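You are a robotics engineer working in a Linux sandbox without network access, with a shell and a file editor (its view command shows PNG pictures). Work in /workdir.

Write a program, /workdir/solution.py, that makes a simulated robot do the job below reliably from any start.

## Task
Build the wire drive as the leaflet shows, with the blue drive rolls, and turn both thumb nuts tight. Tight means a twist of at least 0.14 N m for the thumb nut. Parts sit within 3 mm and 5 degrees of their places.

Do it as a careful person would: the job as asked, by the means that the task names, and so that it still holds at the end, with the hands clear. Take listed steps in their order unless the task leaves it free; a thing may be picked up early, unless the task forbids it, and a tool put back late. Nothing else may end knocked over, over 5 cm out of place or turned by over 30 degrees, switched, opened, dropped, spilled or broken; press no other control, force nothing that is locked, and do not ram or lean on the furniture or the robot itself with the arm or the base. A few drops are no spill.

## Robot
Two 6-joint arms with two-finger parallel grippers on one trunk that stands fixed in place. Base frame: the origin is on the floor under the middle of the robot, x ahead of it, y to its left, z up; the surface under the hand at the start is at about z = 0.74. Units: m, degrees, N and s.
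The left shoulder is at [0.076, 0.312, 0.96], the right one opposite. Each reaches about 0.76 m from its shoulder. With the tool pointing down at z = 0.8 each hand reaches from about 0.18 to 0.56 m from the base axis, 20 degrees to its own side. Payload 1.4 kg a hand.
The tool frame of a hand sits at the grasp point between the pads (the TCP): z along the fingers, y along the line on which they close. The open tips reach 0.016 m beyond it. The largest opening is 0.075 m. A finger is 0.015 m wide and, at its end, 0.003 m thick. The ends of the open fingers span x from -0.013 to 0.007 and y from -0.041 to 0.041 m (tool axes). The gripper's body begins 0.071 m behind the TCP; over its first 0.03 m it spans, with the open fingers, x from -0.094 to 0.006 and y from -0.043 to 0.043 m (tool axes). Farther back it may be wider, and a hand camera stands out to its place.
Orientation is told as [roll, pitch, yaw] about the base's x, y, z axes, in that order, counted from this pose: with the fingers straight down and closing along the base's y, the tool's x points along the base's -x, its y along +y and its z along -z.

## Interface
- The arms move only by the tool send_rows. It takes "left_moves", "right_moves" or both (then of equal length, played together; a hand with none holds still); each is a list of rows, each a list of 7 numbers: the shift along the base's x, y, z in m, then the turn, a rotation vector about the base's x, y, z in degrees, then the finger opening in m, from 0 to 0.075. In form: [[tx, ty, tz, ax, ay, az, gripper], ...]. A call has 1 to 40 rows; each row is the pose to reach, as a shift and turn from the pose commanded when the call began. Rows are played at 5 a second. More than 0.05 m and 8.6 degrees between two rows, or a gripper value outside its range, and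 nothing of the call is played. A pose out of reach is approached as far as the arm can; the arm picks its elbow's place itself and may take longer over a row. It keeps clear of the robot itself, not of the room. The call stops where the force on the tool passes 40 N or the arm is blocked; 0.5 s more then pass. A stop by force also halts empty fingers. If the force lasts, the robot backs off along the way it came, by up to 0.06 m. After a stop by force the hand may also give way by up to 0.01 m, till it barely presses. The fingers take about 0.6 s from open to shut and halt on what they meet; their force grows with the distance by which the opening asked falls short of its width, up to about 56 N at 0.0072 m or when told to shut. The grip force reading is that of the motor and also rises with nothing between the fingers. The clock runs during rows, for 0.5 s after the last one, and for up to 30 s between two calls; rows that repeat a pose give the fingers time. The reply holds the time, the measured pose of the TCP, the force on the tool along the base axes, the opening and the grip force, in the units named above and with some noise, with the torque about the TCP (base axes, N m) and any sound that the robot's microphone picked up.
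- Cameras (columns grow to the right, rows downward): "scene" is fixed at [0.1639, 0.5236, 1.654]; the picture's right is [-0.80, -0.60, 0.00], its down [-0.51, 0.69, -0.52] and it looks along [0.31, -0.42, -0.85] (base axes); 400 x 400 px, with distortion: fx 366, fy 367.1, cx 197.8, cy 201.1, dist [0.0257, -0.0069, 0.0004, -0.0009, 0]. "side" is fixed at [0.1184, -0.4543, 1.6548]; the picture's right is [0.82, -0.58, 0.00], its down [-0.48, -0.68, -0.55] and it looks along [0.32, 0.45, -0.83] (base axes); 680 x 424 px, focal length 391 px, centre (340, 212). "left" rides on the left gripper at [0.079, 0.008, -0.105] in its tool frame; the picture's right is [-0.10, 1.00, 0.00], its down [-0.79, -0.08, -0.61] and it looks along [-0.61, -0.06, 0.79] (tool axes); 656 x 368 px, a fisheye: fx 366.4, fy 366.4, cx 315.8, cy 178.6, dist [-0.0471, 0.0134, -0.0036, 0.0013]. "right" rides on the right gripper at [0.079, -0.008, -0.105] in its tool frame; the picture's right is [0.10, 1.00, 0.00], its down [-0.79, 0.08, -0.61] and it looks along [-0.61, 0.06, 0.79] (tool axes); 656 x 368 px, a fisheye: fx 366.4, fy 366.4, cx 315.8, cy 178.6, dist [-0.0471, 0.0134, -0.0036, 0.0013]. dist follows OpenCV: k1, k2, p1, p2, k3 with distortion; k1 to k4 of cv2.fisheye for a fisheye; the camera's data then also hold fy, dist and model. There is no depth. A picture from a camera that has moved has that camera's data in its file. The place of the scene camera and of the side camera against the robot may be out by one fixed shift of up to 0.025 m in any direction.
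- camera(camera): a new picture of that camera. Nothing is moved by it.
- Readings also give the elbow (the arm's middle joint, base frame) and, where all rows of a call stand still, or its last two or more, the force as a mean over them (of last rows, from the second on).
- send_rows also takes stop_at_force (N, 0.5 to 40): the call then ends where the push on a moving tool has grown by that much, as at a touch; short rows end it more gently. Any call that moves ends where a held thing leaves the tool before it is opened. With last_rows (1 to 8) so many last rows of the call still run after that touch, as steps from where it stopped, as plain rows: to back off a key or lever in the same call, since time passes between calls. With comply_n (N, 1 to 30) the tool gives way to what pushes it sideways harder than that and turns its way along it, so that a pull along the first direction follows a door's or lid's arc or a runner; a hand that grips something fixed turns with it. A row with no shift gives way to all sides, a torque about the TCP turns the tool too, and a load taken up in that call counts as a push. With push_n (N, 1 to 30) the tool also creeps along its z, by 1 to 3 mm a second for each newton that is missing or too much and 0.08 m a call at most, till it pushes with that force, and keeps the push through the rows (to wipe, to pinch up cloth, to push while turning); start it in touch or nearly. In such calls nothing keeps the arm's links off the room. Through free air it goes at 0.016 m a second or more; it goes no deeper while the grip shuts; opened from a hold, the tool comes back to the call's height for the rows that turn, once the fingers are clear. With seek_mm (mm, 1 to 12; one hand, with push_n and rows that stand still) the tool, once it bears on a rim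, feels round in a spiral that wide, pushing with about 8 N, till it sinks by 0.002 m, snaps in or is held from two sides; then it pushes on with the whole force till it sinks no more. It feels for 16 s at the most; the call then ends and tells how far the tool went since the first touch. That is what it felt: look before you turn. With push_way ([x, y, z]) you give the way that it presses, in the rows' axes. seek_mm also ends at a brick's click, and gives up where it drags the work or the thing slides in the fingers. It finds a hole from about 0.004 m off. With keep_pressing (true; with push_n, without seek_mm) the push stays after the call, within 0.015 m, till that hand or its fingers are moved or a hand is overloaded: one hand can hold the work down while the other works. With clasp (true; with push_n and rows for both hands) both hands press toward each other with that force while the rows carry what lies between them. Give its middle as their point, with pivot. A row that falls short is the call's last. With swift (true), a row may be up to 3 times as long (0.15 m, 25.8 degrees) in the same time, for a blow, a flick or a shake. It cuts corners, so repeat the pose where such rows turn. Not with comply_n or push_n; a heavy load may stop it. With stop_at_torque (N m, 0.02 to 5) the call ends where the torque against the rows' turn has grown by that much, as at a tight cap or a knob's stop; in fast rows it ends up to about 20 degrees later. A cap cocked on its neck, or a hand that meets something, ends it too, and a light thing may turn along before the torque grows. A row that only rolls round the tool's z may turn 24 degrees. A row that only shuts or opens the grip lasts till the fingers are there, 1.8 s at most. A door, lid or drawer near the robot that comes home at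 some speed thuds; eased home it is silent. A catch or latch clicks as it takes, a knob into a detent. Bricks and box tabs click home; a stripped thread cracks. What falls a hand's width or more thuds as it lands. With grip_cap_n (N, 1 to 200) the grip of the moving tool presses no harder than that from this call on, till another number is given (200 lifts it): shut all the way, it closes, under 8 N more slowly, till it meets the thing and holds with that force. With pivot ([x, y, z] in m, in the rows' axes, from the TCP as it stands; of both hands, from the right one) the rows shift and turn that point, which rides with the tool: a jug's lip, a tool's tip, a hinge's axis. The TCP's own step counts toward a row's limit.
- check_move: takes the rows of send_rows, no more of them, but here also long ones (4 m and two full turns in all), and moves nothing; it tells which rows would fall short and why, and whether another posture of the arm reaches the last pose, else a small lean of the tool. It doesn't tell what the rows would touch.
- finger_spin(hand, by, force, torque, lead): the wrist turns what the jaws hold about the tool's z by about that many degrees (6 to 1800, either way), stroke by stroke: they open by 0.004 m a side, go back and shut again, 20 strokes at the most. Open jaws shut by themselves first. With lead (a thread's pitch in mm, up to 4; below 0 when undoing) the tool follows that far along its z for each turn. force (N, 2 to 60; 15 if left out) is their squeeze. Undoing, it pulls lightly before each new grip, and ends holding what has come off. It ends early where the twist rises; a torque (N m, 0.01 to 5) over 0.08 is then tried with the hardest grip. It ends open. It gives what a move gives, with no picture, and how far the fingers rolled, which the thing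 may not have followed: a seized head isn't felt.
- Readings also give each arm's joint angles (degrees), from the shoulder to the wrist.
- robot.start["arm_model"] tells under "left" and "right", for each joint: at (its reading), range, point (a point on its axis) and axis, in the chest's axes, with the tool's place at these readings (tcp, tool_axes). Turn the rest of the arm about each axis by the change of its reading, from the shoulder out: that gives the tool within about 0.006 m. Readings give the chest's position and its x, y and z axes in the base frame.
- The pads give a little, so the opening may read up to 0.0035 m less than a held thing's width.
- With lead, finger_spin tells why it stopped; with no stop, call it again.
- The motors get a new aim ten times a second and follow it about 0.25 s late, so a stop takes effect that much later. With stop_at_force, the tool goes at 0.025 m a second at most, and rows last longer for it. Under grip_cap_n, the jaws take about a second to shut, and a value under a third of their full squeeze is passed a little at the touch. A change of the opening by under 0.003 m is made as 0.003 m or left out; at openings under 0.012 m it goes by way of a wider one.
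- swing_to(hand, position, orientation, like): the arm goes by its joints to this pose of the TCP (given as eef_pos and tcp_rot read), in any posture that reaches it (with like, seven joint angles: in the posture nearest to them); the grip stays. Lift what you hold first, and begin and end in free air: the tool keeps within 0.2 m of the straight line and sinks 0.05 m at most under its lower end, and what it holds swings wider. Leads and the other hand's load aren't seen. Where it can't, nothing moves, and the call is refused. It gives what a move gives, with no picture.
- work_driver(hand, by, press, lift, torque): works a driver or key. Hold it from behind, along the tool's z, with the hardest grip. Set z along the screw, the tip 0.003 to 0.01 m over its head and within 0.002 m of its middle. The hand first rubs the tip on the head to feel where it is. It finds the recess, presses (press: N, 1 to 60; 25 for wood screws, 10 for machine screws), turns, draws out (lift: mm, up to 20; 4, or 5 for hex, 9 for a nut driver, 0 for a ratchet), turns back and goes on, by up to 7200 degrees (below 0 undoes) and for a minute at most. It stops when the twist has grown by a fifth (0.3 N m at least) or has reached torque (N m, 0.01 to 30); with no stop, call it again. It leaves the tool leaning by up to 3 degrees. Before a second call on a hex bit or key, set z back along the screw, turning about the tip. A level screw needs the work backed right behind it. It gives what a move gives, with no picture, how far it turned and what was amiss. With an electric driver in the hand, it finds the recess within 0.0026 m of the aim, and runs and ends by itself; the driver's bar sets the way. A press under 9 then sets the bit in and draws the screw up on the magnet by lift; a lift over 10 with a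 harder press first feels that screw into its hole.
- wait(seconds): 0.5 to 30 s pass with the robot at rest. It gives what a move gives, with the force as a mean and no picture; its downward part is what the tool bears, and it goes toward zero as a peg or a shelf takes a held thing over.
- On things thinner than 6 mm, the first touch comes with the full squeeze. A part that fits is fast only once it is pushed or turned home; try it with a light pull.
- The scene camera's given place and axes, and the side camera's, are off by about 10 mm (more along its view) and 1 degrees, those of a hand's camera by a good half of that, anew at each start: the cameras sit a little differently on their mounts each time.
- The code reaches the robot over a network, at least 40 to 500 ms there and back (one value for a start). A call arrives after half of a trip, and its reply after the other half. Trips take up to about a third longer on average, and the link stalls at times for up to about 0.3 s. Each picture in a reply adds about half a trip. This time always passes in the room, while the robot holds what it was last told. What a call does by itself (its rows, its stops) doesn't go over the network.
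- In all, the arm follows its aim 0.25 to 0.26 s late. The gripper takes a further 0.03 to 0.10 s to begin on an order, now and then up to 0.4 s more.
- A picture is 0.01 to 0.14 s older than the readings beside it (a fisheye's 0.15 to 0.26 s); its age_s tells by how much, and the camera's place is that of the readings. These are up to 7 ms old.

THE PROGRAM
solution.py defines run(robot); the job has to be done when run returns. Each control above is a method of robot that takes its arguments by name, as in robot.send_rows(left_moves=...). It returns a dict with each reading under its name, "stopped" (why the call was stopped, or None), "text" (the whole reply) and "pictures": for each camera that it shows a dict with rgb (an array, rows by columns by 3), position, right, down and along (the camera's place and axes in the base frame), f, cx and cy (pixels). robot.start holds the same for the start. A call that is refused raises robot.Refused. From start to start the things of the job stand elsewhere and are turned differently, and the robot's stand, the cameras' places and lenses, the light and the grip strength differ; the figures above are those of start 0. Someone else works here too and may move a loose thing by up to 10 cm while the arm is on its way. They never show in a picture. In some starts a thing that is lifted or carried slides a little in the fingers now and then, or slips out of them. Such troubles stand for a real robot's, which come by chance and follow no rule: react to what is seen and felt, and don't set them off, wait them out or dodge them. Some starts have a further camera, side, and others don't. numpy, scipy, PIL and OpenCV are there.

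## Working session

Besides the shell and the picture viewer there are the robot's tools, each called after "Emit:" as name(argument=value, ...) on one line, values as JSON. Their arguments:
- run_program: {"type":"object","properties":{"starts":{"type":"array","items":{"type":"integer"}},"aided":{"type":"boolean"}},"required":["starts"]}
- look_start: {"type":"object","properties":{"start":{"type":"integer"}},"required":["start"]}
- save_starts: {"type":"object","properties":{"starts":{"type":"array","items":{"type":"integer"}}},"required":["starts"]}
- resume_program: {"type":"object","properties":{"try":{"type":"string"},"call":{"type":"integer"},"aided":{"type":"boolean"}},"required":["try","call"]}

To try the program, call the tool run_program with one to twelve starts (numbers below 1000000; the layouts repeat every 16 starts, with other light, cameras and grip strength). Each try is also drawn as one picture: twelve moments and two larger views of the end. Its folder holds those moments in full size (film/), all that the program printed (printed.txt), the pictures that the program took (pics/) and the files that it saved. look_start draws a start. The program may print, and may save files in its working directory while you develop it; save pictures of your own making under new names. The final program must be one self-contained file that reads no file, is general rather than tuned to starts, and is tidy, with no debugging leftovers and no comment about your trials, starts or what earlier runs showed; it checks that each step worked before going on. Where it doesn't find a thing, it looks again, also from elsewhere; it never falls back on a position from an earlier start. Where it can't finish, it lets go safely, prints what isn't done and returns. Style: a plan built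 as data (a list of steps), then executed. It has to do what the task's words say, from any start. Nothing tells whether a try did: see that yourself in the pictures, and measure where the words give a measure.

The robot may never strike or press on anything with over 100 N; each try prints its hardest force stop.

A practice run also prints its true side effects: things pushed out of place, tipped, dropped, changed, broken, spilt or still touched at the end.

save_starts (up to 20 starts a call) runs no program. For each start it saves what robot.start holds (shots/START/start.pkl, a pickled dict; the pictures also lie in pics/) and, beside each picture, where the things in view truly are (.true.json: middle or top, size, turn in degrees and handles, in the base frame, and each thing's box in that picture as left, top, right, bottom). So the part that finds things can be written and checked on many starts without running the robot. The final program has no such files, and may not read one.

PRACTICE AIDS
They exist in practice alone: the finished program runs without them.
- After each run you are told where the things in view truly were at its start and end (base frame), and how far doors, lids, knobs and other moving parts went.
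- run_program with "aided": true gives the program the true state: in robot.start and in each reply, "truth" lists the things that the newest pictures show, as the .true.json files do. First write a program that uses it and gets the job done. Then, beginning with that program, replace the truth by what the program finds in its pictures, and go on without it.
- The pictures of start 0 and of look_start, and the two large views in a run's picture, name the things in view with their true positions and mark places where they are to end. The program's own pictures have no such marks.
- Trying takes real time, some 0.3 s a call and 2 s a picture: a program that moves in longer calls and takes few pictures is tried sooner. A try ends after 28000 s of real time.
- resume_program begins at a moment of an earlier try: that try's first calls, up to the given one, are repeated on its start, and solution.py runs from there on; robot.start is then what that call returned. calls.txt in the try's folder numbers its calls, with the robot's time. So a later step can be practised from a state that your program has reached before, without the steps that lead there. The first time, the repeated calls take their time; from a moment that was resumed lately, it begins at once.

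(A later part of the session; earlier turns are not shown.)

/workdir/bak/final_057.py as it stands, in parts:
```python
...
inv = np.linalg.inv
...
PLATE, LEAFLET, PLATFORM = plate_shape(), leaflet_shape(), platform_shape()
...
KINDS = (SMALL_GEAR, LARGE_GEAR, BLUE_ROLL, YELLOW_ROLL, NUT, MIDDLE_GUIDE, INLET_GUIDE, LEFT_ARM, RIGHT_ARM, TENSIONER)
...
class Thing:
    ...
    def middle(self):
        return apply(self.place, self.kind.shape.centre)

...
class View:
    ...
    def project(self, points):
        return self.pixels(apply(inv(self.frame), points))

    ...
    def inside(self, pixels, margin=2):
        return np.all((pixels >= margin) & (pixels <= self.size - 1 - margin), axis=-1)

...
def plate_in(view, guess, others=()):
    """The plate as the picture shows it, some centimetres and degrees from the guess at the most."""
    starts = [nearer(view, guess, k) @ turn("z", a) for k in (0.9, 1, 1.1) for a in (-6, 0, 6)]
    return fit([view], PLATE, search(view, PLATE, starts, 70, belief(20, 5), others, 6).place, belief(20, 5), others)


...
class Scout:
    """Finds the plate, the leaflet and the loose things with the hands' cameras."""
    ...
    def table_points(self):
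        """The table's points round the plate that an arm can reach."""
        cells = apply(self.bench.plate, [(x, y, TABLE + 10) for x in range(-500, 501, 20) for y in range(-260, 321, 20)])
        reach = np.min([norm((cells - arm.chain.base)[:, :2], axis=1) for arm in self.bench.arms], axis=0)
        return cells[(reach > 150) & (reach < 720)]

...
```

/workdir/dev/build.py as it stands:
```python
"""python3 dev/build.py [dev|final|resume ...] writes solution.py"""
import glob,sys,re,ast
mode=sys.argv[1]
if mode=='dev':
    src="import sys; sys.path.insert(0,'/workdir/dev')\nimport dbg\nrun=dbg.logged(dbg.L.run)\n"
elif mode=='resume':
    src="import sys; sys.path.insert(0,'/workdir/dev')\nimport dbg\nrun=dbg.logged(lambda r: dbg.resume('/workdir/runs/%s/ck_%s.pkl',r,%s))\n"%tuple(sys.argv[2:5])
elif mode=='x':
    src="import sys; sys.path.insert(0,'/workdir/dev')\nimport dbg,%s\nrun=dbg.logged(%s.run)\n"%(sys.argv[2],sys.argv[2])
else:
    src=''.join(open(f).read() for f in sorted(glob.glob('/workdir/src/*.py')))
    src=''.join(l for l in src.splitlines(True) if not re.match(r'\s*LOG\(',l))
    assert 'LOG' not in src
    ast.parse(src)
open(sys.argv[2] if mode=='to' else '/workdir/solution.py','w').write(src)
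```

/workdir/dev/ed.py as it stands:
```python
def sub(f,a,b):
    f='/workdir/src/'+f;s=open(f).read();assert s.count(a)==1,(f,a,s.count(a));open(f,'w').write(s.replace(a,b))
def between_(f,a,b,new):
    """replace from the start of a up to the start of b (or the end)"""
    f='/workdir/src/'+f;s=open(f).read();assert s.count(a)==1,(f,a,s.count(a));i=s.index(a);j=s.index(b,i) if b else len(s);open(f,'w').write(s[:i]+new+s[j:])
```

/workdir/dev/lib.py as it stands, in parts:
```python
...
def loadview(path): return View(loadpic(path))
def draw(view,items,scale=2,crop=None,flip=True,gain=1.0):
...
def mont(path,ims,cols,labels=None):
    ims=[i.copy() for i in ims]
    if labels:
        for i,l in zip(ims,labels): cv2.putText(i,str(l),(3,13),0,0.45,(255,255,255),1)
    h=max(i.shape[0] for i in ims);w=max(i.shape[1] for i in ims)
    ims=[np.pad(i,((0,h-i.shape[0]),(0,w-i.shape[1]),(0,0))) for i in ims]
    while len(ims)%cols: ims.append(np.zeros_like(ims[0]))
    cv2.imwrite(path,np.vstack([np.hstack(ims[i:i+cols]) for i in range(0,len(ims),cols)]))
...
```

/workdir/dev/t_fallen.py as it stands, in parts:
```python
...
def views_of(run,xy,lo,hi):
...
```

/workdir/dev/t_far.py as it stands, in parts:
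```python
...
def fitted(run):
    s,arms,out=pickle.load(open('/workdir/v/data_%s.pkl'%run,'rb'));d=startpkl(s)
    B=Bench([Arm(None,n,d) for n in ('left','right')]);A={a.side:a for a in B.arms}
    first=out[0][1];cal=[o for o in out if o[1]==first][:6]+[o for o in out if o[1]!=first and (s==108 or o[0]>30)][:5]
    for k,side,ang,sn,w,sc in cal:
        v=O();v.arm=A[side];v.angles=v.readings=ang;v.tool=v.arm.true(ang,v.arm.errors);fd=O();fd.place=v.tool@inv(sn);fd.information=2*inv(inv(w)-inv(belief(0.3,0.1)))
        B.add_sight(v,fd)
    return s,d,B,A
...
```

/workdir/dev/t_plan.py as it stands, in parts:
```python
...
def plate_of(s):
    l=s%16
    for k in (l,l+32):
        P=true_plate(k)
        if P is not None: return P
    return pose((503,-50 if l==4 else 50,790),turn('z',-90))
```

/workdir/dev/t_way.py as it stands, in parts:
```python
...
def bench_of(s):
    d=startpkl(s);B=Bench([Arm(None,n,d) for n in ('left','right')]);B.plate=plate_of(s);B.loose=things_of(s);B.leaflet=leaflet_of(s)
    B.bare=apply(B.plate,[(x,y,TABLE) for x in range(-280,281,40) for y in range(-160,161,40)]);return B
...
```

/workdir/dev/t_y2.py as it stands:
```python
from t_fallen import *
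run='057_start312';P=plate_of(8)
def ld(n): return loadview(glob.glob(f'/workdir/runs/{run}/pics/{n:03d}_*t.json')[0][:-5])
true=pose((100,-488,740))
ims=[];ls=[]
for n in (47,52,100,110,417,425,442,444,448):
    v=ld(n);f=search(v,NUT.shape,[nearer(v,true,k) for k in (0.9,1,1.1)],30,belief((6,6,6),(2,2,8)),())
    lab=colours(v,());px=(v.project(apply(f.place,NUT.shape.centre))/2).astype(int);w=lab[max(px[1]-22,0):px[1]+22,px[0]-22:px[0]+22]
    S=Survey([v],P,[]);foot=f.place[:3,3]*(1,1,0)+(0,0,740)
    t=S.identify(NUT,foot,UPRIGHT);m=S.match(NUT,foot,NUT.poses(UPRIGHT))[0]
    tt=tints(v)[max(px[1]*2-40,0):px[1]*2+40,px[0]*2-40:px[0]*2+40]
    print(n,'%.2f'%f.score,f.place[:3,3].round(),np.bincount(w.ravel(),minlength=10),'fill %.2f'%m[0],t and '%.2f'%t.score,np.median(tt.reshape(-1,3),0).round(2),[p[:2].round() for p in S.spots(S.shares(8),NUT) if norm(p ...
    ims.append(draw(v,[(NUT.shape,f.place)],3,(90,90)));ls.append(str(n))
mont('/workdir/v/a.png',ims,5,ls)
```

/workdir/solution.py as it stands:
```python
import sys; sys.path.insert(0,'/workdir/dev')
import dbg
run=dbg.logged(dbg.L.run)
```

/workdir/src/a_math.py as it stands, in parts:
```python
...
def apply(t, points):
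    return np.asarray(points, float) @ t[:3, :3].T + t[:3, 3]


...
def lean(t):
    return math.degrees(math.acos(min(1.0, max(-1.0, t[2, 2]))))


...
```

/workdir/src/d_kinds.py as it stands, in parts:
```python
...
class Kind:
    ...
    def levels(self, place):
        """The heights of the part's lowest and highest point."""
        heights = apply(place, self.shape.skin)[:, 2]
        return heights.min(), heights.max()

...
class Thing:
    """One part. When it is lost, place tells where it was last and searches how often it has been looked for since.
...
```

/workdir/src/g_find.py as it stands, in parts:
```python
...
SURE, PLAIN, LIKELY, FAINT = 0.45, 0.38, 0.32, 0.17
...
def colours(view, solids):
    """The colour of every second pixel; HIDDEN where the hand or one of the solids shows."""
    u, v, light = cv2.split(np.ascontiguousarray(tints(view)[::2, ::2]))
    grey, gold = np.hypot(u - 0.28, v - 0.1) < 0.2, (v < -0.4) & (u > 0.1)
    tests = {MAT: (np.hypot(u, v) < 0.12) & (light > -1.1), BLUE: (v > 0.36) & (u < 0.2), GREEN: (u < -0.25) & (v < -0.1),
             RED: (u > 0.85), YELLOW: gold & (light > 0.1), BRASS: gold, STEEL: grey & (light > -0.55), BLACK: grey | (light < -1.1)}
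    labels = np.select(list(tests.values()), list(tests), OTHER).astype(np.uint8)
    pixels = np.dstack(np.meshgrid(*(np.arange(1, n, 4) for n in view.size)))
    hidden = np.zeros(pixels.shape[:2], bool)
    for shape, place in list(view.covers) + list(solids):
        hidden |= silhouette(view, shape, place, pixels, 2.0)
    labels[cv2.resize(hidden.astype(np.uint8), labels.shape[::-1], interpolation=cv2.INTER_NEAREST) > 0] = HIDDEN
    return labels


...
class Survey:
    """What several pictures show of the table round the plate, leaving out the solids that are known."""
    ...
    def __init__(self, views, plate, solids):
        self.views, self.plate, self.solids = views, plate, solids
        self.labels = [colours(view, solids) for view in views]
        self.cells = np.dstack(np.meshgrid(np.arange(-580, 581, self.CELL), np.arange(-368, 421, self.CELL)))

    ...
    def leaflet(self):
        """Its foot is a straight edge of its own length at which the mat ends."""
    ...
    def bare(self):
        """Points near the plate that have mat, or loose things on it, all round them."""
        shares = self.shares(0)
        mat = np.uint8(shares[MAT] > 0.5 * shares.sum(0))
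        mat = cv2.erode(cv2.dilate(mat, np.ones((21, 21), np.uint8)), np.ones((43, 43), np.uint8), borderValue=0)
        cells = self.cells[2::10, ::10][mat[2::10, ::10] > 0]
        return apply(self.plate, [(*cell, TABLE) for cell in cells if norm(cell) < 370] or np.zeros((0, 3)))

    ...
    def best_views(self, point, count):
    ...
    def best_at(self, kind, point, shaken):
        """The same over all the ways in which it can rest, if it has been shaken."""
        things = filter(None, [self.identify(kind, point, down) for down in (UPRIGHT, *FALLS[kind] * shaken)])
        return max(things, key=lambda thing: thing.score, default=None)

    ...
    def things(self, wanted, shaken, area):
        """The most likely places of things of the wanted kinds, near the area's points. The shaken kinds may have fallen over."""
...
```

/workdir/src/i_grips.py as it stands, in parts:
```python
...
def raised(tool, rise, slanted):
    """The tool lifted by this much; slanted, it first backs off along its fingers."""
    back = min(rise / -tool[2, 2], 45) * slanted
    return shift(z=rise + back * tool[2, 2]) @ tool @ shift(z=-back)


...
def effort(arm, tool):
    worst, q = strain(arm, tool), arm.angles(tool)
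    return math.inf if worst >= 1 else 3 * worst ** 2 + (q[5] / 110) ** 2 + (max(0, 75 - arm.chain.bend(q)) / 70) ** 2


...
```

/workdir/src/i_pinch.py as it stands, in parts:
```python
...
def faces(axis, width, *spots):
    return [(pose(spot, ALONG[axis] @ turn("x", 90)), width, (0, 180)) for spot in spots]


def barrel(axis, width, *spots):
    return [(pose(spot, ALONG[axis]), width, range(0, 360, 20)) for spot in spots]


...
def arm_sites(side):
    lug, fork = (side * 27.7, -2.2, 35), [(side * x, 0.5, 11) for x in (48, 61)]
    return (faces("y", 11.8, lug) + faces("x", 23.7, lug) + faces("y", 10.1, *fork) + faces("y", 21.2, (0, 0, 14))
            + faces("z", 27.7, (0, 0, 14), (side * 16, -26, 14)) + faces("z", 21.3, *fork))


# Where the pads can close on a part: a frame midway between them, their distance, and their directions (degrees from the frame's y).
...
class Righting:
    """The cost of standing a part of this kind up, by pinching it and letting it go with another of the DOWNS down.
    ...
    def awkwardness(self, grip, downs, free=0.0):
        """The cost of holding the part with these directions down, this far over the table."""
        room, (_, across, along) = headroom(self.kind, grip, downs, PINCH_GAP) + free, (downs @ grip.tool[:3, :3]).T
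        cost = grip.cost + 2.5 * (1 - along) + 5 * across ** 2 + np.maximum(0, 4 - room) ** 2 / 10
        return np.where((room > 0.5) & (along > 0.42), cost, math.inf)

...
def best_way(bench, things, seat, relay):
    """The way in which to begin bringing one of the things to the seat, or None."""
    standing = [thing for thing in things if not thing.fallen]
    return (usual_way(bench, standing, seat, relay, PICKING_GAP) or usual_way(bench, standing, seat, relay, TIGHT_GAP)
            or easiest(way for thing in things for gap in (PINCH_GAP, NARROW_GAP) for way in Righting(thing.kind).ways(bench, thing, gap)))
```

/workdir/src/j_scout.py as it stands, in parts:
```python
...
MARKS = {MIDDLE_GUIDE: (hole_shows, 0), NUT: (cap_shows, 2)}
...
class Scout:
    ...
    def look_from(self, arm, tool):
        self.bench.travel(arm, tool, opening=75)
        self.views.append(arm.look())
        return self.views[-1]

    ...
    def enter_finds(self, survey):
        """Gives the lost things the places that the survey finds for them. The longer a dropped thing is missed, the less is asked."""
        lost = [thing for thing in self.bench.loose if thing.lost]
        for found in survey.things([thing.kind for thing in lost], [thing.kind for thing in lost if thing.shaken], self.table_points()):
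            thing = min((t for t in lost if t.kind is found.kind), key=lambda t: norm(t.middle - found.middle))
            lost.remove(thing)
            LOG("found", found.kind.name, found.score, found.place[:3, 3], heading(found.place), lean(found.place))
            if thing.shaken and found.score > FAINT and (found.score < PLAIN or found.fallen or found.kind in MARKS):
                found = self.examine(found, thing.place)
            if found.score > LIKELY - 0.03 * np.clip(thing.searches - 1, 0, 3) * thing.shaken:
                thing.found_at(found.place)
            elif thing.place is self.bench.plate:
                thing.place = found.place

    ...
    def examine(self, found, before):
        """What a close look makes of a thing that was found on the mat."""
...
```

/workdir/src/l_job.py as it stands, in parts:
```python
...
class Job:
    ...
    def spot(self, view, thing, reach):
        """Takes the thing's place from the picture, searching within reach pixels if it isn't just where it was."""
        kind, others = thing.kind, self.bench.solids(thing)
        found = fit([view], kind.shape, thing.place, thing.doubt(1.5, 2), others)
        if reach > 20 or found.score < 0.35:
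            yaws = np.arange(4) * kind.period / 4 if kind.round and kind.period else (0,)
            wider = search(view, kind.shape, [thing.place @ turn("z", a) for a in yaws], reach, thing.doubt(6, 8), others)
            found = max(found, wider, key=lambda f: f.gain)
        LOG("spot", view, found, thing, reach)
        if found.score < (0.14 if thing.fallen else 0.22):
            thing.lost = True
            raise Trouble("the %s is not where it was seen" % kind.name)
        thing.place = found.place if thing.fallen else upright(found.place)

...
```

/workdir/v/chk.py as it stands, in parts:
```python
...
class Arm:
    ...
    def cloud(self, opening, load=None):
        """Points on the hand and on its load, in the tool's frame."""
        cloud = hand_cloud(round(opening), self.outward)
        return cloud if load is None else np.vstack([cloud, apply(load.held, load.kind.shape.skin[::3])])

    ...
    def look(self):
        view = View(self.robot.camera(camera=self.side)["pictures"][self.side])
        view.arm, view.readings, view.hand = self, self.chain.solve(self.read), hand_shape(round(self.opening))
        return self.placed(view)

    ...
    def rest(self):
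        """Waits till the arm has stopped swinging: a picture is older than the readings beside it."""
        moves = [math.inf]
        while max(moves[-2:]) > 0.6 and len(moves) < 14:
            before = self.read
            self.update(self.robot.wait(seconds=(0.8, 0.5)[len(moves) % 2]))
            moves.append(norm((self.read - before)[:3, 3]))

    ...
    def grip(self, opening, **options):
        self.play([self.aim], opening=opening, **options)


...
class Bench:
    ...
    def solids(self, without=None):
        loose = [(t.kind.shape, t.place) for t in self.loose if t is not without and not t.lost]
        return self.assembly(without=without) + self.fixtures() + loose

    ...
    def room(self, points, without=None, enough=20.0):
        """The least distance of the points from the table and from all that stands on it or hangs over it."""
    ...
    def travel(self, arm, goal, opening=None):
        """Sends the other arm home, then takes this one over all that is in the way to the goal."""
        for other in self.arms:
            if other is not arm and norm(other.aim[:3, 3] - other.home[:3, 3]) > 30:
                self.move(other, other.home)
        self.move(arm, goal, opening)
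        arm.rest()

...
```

View /workdir/v/b.png

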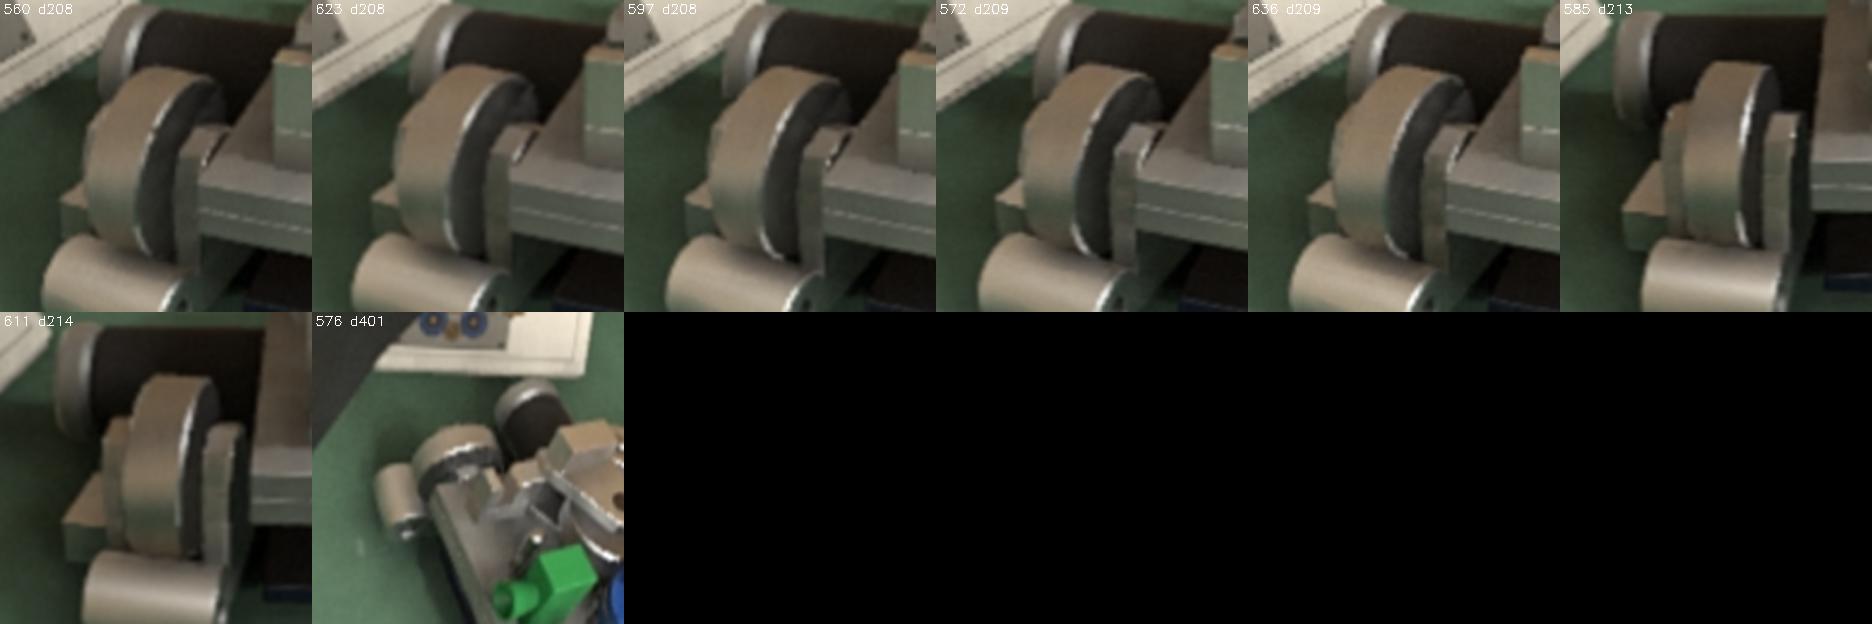

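```bash
cd /workdir/dev; cat > p1.py <<'E'
from ed import *
sub('g_find.py','''    tests = {MAT: (np.hypot(u, v) < 0.12) & (light > -1.1), BLUE:''','''    shaded = (np.abs(u + v) < 0.2) & (np.abs(u - v) < 0.6) & (np.abs(light + 0.85) < 0.4)
    tests = {MAT: (np.hypot(u, v) < 0.12) & (light > -1.1) | shaded, BLUE:''')
sub('g_find.py','''"""The colour of every second pixel; HIDDEN where the hand or one of the solids shows."""''','''"""The colour of every second pixel; HIDDEN where the hand or one of the solids shows. In shade the mat looks warmer or colder."""''')
sub('l_job.py','''        if found.score < (0.14 if thing.fallen else 0.22):''','''        if found.score < (0.12 if kind is NUT else 0.14 if thing.fallen or reach < 20 else 0.22):''')
sub('j_scout.py','''        self.bench.travel(arm, tool, opening=75)
        self.views.append(arm.look())
        return self.views[-1]''','''        """A picture from this pose, or from as near to it as the arm gets."""
        try:
            self.bench.travel(arm, tool, opening=75)
        except Trouble as trouble:
            print("While looking round: %s" % trouble)
            arm.rest()
        self.views.append(arm.look())
        return self.views[-1]''')
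sub('j_scout.py','''The longer a dropped thing is missed, the less is asked."""''','''The longer a thing is missed, the less is asked."""''')
sub('j_scout.py','''            if thing.shaken and found.score > FAINT and (found.score < PLAIN or found.fallen or found.kind in MARKS):
                found = self.examine(found, thing.place)
            if found.score > LIKELY - 0.03 * np.clip(thing.searches - 1, 0, 3) * thing.shaken:''','''            missed = thing.shaken or thing.searches > 2
            if missed and found.score > FAINT and (found.score < PLAIN or found.fallen or found.kind in MARKS):
                found = self.examine(found, thing.place)
            if found.score > LIKELY - 0.03 * np.clip(thing.searches - 1, 0, 3) * missed:''')
sub('i_pinch.py','''    lug, fork = (side * 27.7, -2.2, 35), [(side * x, 0.5, 11) for x in (48, 61)]
    return (faces("y", 11.8, lug) + faces("x", 23.7, lug) + faces("y", 10.1, *fork) + faces("y", 21.2, (0, 0, 14))
            + faces("z", 27.7, (0, 0, 14), (side * 16, -26, 14)) + faces("z", 21.3, *fork))''','''    lug, fork = (side * 27.7, -2.2, 35), [(side * x, 0.5, 11) for x in (48, 61)]
    rim = [(side * x, y, 13.7) for x, y in ((16.7, -42), (6, -38), (27.5, -38), (1.5, -29))]
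    return (faces("y", 11.8, lug) + faces("x", 23.7, lug) + faces("y", 10.1, *fork) + faces("y", 21.2, (0, 0, 14))
            + faces("z", 27.7, (0, 0, 14), (side * 16, -26, 14)) + faces("z", 21.3, *fork)
            + barrel("z", 40, (side * 16.7, -26, 13.7)) + faces("z", 11, *rim))''')
E
python3 p1.py; cd ..; python3 dev/build.py dev; cd dev; python3 t_y2.py
cat > t_y3.py <<'E'
from t_fallen import *
P,vs=views_of('057_start303',(589,103),540,640);good=[v for v in vs if not hasattr(v,'lone')];print(len(vs),len(good))
B=bench_of(15)
for st in PLAN:
    if st.label=='right pressure arm': break
    B.fitted[st.label]=Thing(st.kind,st.seat)
B.loose=[t for t in B.loose if t.kind in (TENSIONER,YELLOW_ROLL)]
S=Survey(good,P,B.solids());t=S.best_at(RIGHT_ARM,np.array([589,103,740.]),True);print(t.score,t.middle,-t.place[2,:3],apply(inv(P),t.place[:3,3]),t.kind.levels(t.place))
pickle.dump(t.place,open('/workdir/v/p303.pkl','wb'))
B.loose.append(t);t0=time.time();Rg=L.Righting(RIGHT_ARM);print(len(Rg.pinches),time.time()-t0)
res=[]
for p,on in zip(Rg.pinches,Rg.onward):
    aw=Rg.awkwardness(p,-t.place[2,:3],0)
    if aw+on<math.inf:
      for arm in B.arms:
        if (e:=effort(arm,t.place@p.tool))<math.inf:
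            res.append((round(B.room(np.vstack([apply(raised(t.place@p.tool,r,True),arm.cloud(p.width+6)) for r in (0,6,12,25)]),t,7),1),p.width,arm.side,round(float(aw),1),round(on,1),round(e,1),p.frame[:3,3].round()))
for r in sorted(res,key=lambda r:-r[0])[:14]: print(r)
w=best_way(B,[t],B.plate,True);print(w and (w.cost,w.arm.side,w.grip.width,w.gap,w.grip.frame[:3,3],lean(w.end)),time.time()-t0)
mont('/workdir/v/a.png',[draw(good[i],[(t.kind.shape,t.place)],3,(170,150)) for i in S.best_views(t.middle,3)],3)
E
python3 t_y3.py
```

```text
47 0.32 [ 105. -501.  738.] [1664    0    0    0    0   38    0  192   42    0] fill 0.81 0.38 [ 0.16 -0.23 -0.83] [array([ 112., -498.])]
52 0.26 [ 103. -506.  739.] [1241    0    0    0    0   53    0  287   47    0] fill 0.78 0.32 [ 0.17 -0.26 -1.  ] [array([ 109., -507.])]
100 0.37 [ 106. -495.  738.] [1502    0    0    0    7   49   88  264   26    0] fill 0.80 0.43 [ 0.16 -0.23 -0.81] [array([ 114., -490.])]
110 0.21 [ 105. -507.  740.] [1063    0    0    0    0   64    0  315   54    0] fill 0.72 0.23 [ 0.17 -0.27 -1.03] [array([ 114., -507.])]
417 0.34 [ 105. -500.  739.] [1641    0    0    0    0   41    0  198   56    0] fill 0.83 0.41 [ 0.16 -0.24 -0.84] [array([ 114., -501.])]
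425 0.44 [ 107. -495.  739.] [1508    0    0    0    5   43  112  257   11    0] fill 0.79 0.50 [ 0.16 -0.22 -0.8 ] [array([ 114., -490.])]
442 0.21 [  86. -493.  741.] [875   0   0   0   0 131   0 904  26   0] fill 0.82 0.29 [ 0.22 -0.22 -1.37] [array([  81., -490.])]
444 0.19 [  82. -490.  747.] [ 128    0    0    0    0  167    0 1639    2    0] fill 0.83 0.14 [ 0.38 -0.12 -1.92] [array([  81., -507.]), array([  98., -478.])]
448 0.40 [ 108. -495.  738.] [1528    0    0    0    6   45   79  237   41    0] fill 0.79 0.45 [ 0.16 -0.24 -0.81] [array([ 117., -492.])]
23 20
0.4366244196978068 [588.94 102.85 766.05] [ 0.08  1.   -0.01] [-83.92  68.42 -39.72] (np.float64(739.6840135406796), np.float64(795.1425632097718))
903 6.7638466358184814
(np.float64(1.2), 40, 'left', 1.5, np.float64(9.0), np.float64(0.3), array([ 17., -26.,  14.]))
(np.float64(0.8), 40, 'left', 0.8, np.float64(8.3), np.float64(0.3), array([ 17., -26.,  14.]))
(np.float64(-1.6), 40, 'left', 2.0, np.float64(9.4), np.float64(0.0), array([ 17., -26.,  14.]))
(np.float64(-1.7), 40, 'left', 1.3, np.float64(8.7), np.float64(0.0), array([ 17., -26.,  14.]))
(np.float64(-1.7), 40, 'left', 2.3, np.float64(9.6), np.float64(0.0), array([ 17., -26.,  14.]))
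(np.float64(-1.7), 40, 'left', 1.2, np.float64(8.5), np.float64(2.3), array([ 17., -26.,  14.]))
(np.float64(-1.8), 40, 'left', 1.7, np.float64(9.2), np.float64(0.1), array([ 17., -26.,  14.]))
(np.float64(-1.9), 40, 'left', 1.0, np.float64(8.5), np.float64(0.1), array([ 17., -26.,  14.]))
(np.float64(-1.9), 40, 'left', 1.6, np.float64(8.9), np.float64(0.0), array([ 17., -26.,  14.]))
(np.float64(-1.9), 40, 'left', 2.7, np.float64(9.9), np.float64(0.0), array([ 17., -26.,  14.]))
(np.float64(-1.9), 40, 'left', 2.0, np.float64(9.2), np.float64(0.0), array([ 17., -26.,  14.]))
(np.float64(-1.9), 40, 'left', 2.7, np.float64(9.9), np.float64(0.0), array([ 17., -26.,  14.]))
(np.float64(-1.9), 40, 'left', 1.9, np.float64(9.2), np.float64(2.1), array([ 17., -26.,  14.]))
(np.float64(-2.0), 40, 'left', 2.0, np.float64(9.4), np.float64(0.1), array([ 17., -26.,  14.]))
(np.float64(17.498663436202893), 'left', 40, 11, array([ 16.7, -26. ,  13.7]), 91.84857164522856) 9.221752166748047
```

```bash
cd /workdir/dev; python3 - <<'E'
from ed import *
sub('g_find.py','''(np.abs(light + 0.85) < 0.4)\n''','''(np.abs(light + 0.85) < 0.4) & ~grey\n''')
E
cd ..; python3 dev/build.py dev; cd dev; python3 t_y2.py | cut -c1-170
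cat > t_y4.py <<'E'
from t_fallen import *
import importlib.util
spec=importlib.util.spec_from_file_location('old','/workdir/bak/final_057.py');old=importlib.util.module_from_spec(spec);spec.loader.exec_module(old)
G=Survey.__init__.__globals__;new=G['colours']
for s in map(int,sys.argv[1:]):
    run='057_start%d'%s;P=plate_of(s%16);vs=[]
    for g in sorted(glob.glob(f'/workdir/runs/{run}/pics/*t.json')):
        if not 3<int(os.path.basename(g)[:3])<=90: continue
        v=loadview(g[:-5])
        if v.inside(v.project(P[:3,3]),-30):
            r=plate_in(v,P)
            if r.score>0.3 and r.length>200: v.frame=P@inv(r.place)@v.frame;vs.append(v)
    B=bench_of(s%16);area=Scout(B).table_points()
    for name,f in (('old',old.colours),('new',new)):
        G['colours']=f;S=Survey(vs,P,[(PLATE,P),(PLATFORM,np.eye(4))]);lf=S.leaflet();S=Survey(vs,P,[(PLATE,P),(PLATFORM,np.eye(4)),(LEAFLET,lf)])
        ts=S.things([k for k in KINDS for _ in range(k.count)],[],area)
        print(s,name,len(vs),lf[:2,3].round(),len(S.bare()),' '.join('%s%.2f'%(''.join(w[0] for w in t.kind.name.split()),t.score) for t in sorted(ts,key=lambda t:(t.kind.name,round(t.middle[0],-1),t.middle[1]))),flush=True)
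E
(timeout 100 python3 t_y4.py 300 301 302 > /workdir/v/r1.txt 2>&1 & timeout 100 python3 t_y4.py 312 305 309 > /workdir/v/r2.txt 2>&1; wait); cat /workdir/v/r1.txt /workdir/v/r2.txt
```

```text
47 0.32 [ 105. -501.  738.] [1664    0    0    0    0   38    0  192   42    0] fill 0.81 0.38 [ 0.16 -0.23 -0.83] [array([ 112., -498.])]
52 0.26 [ 103. -506.  739.] [1241    0    0    0    0   53    0  287   47    0] fill 0.78 0.32 [ 0.17 -0.26 -1.  ] [array([ 109., -507.])]
100 0.37 [ 106. -495.  738.] [1490    0    0    0    7   49   89  275   26    0] fill 0.80 0.43 [ 0.16 -0.23 -0.81] [array([ 114., -490.])]
110 0.21 [ 105. -507.  740.] [1063    0    0    0    0   64    0  315   54    0] fill 0.72 0.23 [ 0.17 -0.27 -1.03] [array([ 114., -507.])]
417 0.34 [ 105. -500.  739.] [1640    0    0    0    0   41    0  199   56    0] fill 0.83 0.41 [ 0.16 -0.24 -0.84] [array([ 114., -501.])]
425 0.44 [ 107. -495.  739.] [1492    0    0    0    5   43  116  269   11    0] fill 0.79 0.50 [ 0.16 -0.22 -0.8 ] [array([ 114., -490.])]
442 0.21 [  86. -493.  741.] [874   0   0   0   0 131   0 905  26   0] fill 0.82 0.29 [ 0.22 -0.22 -1.37] [array([  81., -490.])]
444 0.19 [  82. -490.  747.] [ 128    0    0    0    0  167    0 1639    2    0] fill 0.83 0.14 [ 0.38 -0.12 -1.92] [array([  81., -507.]), array([  98., -478.])]
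448 0.40 [ 108. -495.  738.] [1512    0    0    0    6   45   88  244   41    0] fill 0.79 0.45 [ 0.16 -0.24 -0.81] [array([ 117., -492.])]
300 old 13 [692. -49.] 168 bdr0.76 bdr0.44 ig0.63 lg0.61 lg0.52 lpa0.47 mg0.63 rpa0.52 sg0.57 t0.47 t0.50 tn0.71 tn0.36 ydr0.63 ydr0.76
300 new 13 [692. -48.] 168 bdr0.75 bdr0.44 ig0.63 lg0.60 lg0.51 lpa0.47 mg0.63 rpa0.52 sg0.57 t0.47 t0.50 tn0.70 tn0.36 ydr0.63 ydr0.74
301 old 15 [767.  38.] 164 bdr0.74 bdr0.18 ig0.50 lg0.61 lg0.52 lpa0.55 mg0.69 rpa0.60 sg0.63 t0.39 t0.44 tn0.78 tn0.69 ydr0.71 ydr0.64
301 new 15 [767.  38.] 172 bdr0.73 bdr0.18 ig0.50 lg0.60 lg0.52 lpa0.55 mg0.68 rpa0.60 sg0.62 t0.38 t0.44 tn0.78 tn0.68 ydr0.70 ydr0.64
312 old 12 [ 570. -384.] 108 bdr0.55 bdr0.73 ig0.56 lg0.59 lg0.46 lpa0.53 mg0.62 rpa0.46 sg0.55 t0.54 t0.52 tn0.05 tn0.64 ydr0.57 ydr0.67
312 new 12 [ 570. -384.] 144 bdr0.55 bdr0.72 ig0.56 lg0.59 lg0.46 lpa0.53 mg0.62 rpa0.46 sg0.54 t0.53 t0.51 tn0.45 tn0.63 ydr0.56 ydr0.66
305 old 15 [694. 154.] 168 bdr0.61 bdr0.64 ig0.57 lg0.66 lg0.60 lpa0.49 mg0.66 rpa0.51 sg0.68 t0.57 t0.50 tn0.71 tn0.73 ydr0.71 ydr0.75
305 new 15 [694. 154.] 168 bdr0.61 bdr0.63 ig0.57 lg0.66 lg0.60 lpa0.49 mg0.66 rpa0.51 sg0.68 t0.57 t0.50 tn0.70 tn0.72 ydr0.70 ydr0.74
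```

```bash
cd /workdir; python3 dev/build.py final; python3 dev/lint.py | grep -v "unused local"; grep -c LOG solution.py; python3 -c "import ast;ast.parse(open('solution.py').read())"; cp solution.py bak/final_058.py; cp -r src bak/src_10; diff bak/final_057.py solution.py | head -70
```

```text
unused def run
unused global run
stored never loaded []
2433 lines; longest 147
0
1086c1086
<     """The colour of every second pixel; HIDDEN where the hand or one of the solids shows."""
---
>     """The colour of every second pixel; HIDDEN where the hand or one of the solids shows. In shade the mat looks warmer or colder."""
1089c1089,1090
<     tests = {MAT: (np.hypot(u, v) < 0.12) & (light > -1.1), BLUE: (v > 0.36) & (u < 0.2), GREEN: (u < -0.25) & (v < -0.1),
---
>     shaded = (np.abs(u + v) < 0.2) & (np.abs(u - v) < 0.6) & (np.abs(light + 0.85) < 0.4) & ~grey
>     tests = {MAT: (np.hypot(u, v) < 0.12) & (light > -1.1) | shaded, BLUE: (v > 0.36) & (u < 0.2), GREEN: (u < -0.25) & (v < -0.1),
1557a1559
>     rim = [(side * x, y, 13.7) for x, y in ((16.7, -42), (6, -38), (27.5, -38), (1.5, -29))]
1559c1561,1562
<             + faces("z", 27.7, (0, 0, 14), (side * 16, -26, 14)) + faces("z", 21.3, *fork))
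---
>             + faces("z", 27.7, (0, 0, 14), (side * 16, -26, 14)) + faces("z", 21.3, *fork)
>             + barrel("z", 40, (side * 16.7, -26, 13.7)) + faces("z", 11, *rim))
1733c1736,1741
<         self.bench.travel(arm, tool, opening=75)
---
>         """A picture from this pose, or from as near to it as the arm gets."""
>         try:
>             self.bench.travel(arm, tool, opening=75)
>         except Trouble as trouble:
>             print("While looking round: %s" % trouble)
>             arm.rest()
1835c1843
<         """Gives the lost things the places that the survey finds for them. The longer a dropped thing is missed, the less is asked."""
---
>         """Gives the lost things the places that the survey finds for them. The longer a thing is missed, the less is asked."""
1840c1848,1849
<             if thing.shaken and found.score > FAINT and (found.score < PLAIN or found.fallen or found.kind in MARKS):
---
>             missed = thing.shaken or thing.searches > 2
>             if missed and found.score > FAINT and (found.score < PLAIN or found.fallen or found.kind in MARKS):
1842c1851
<             if found.score > LIKELY - 0.03 * np.clip(thing.searches - 1, 0, 3) * thing.shaken:
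---
>             if found.score > LIKELY - 0.03 * np.clip(thing.searches - 1, 0, 3) * missed:
2053c2062
<         if found.score < (0.14 if thing.fallen else 0.22):
---
>         if found.score < (0.12 if kind is NUT else 0.14 if thing.fallen or reach < 20 else 0.22):
```

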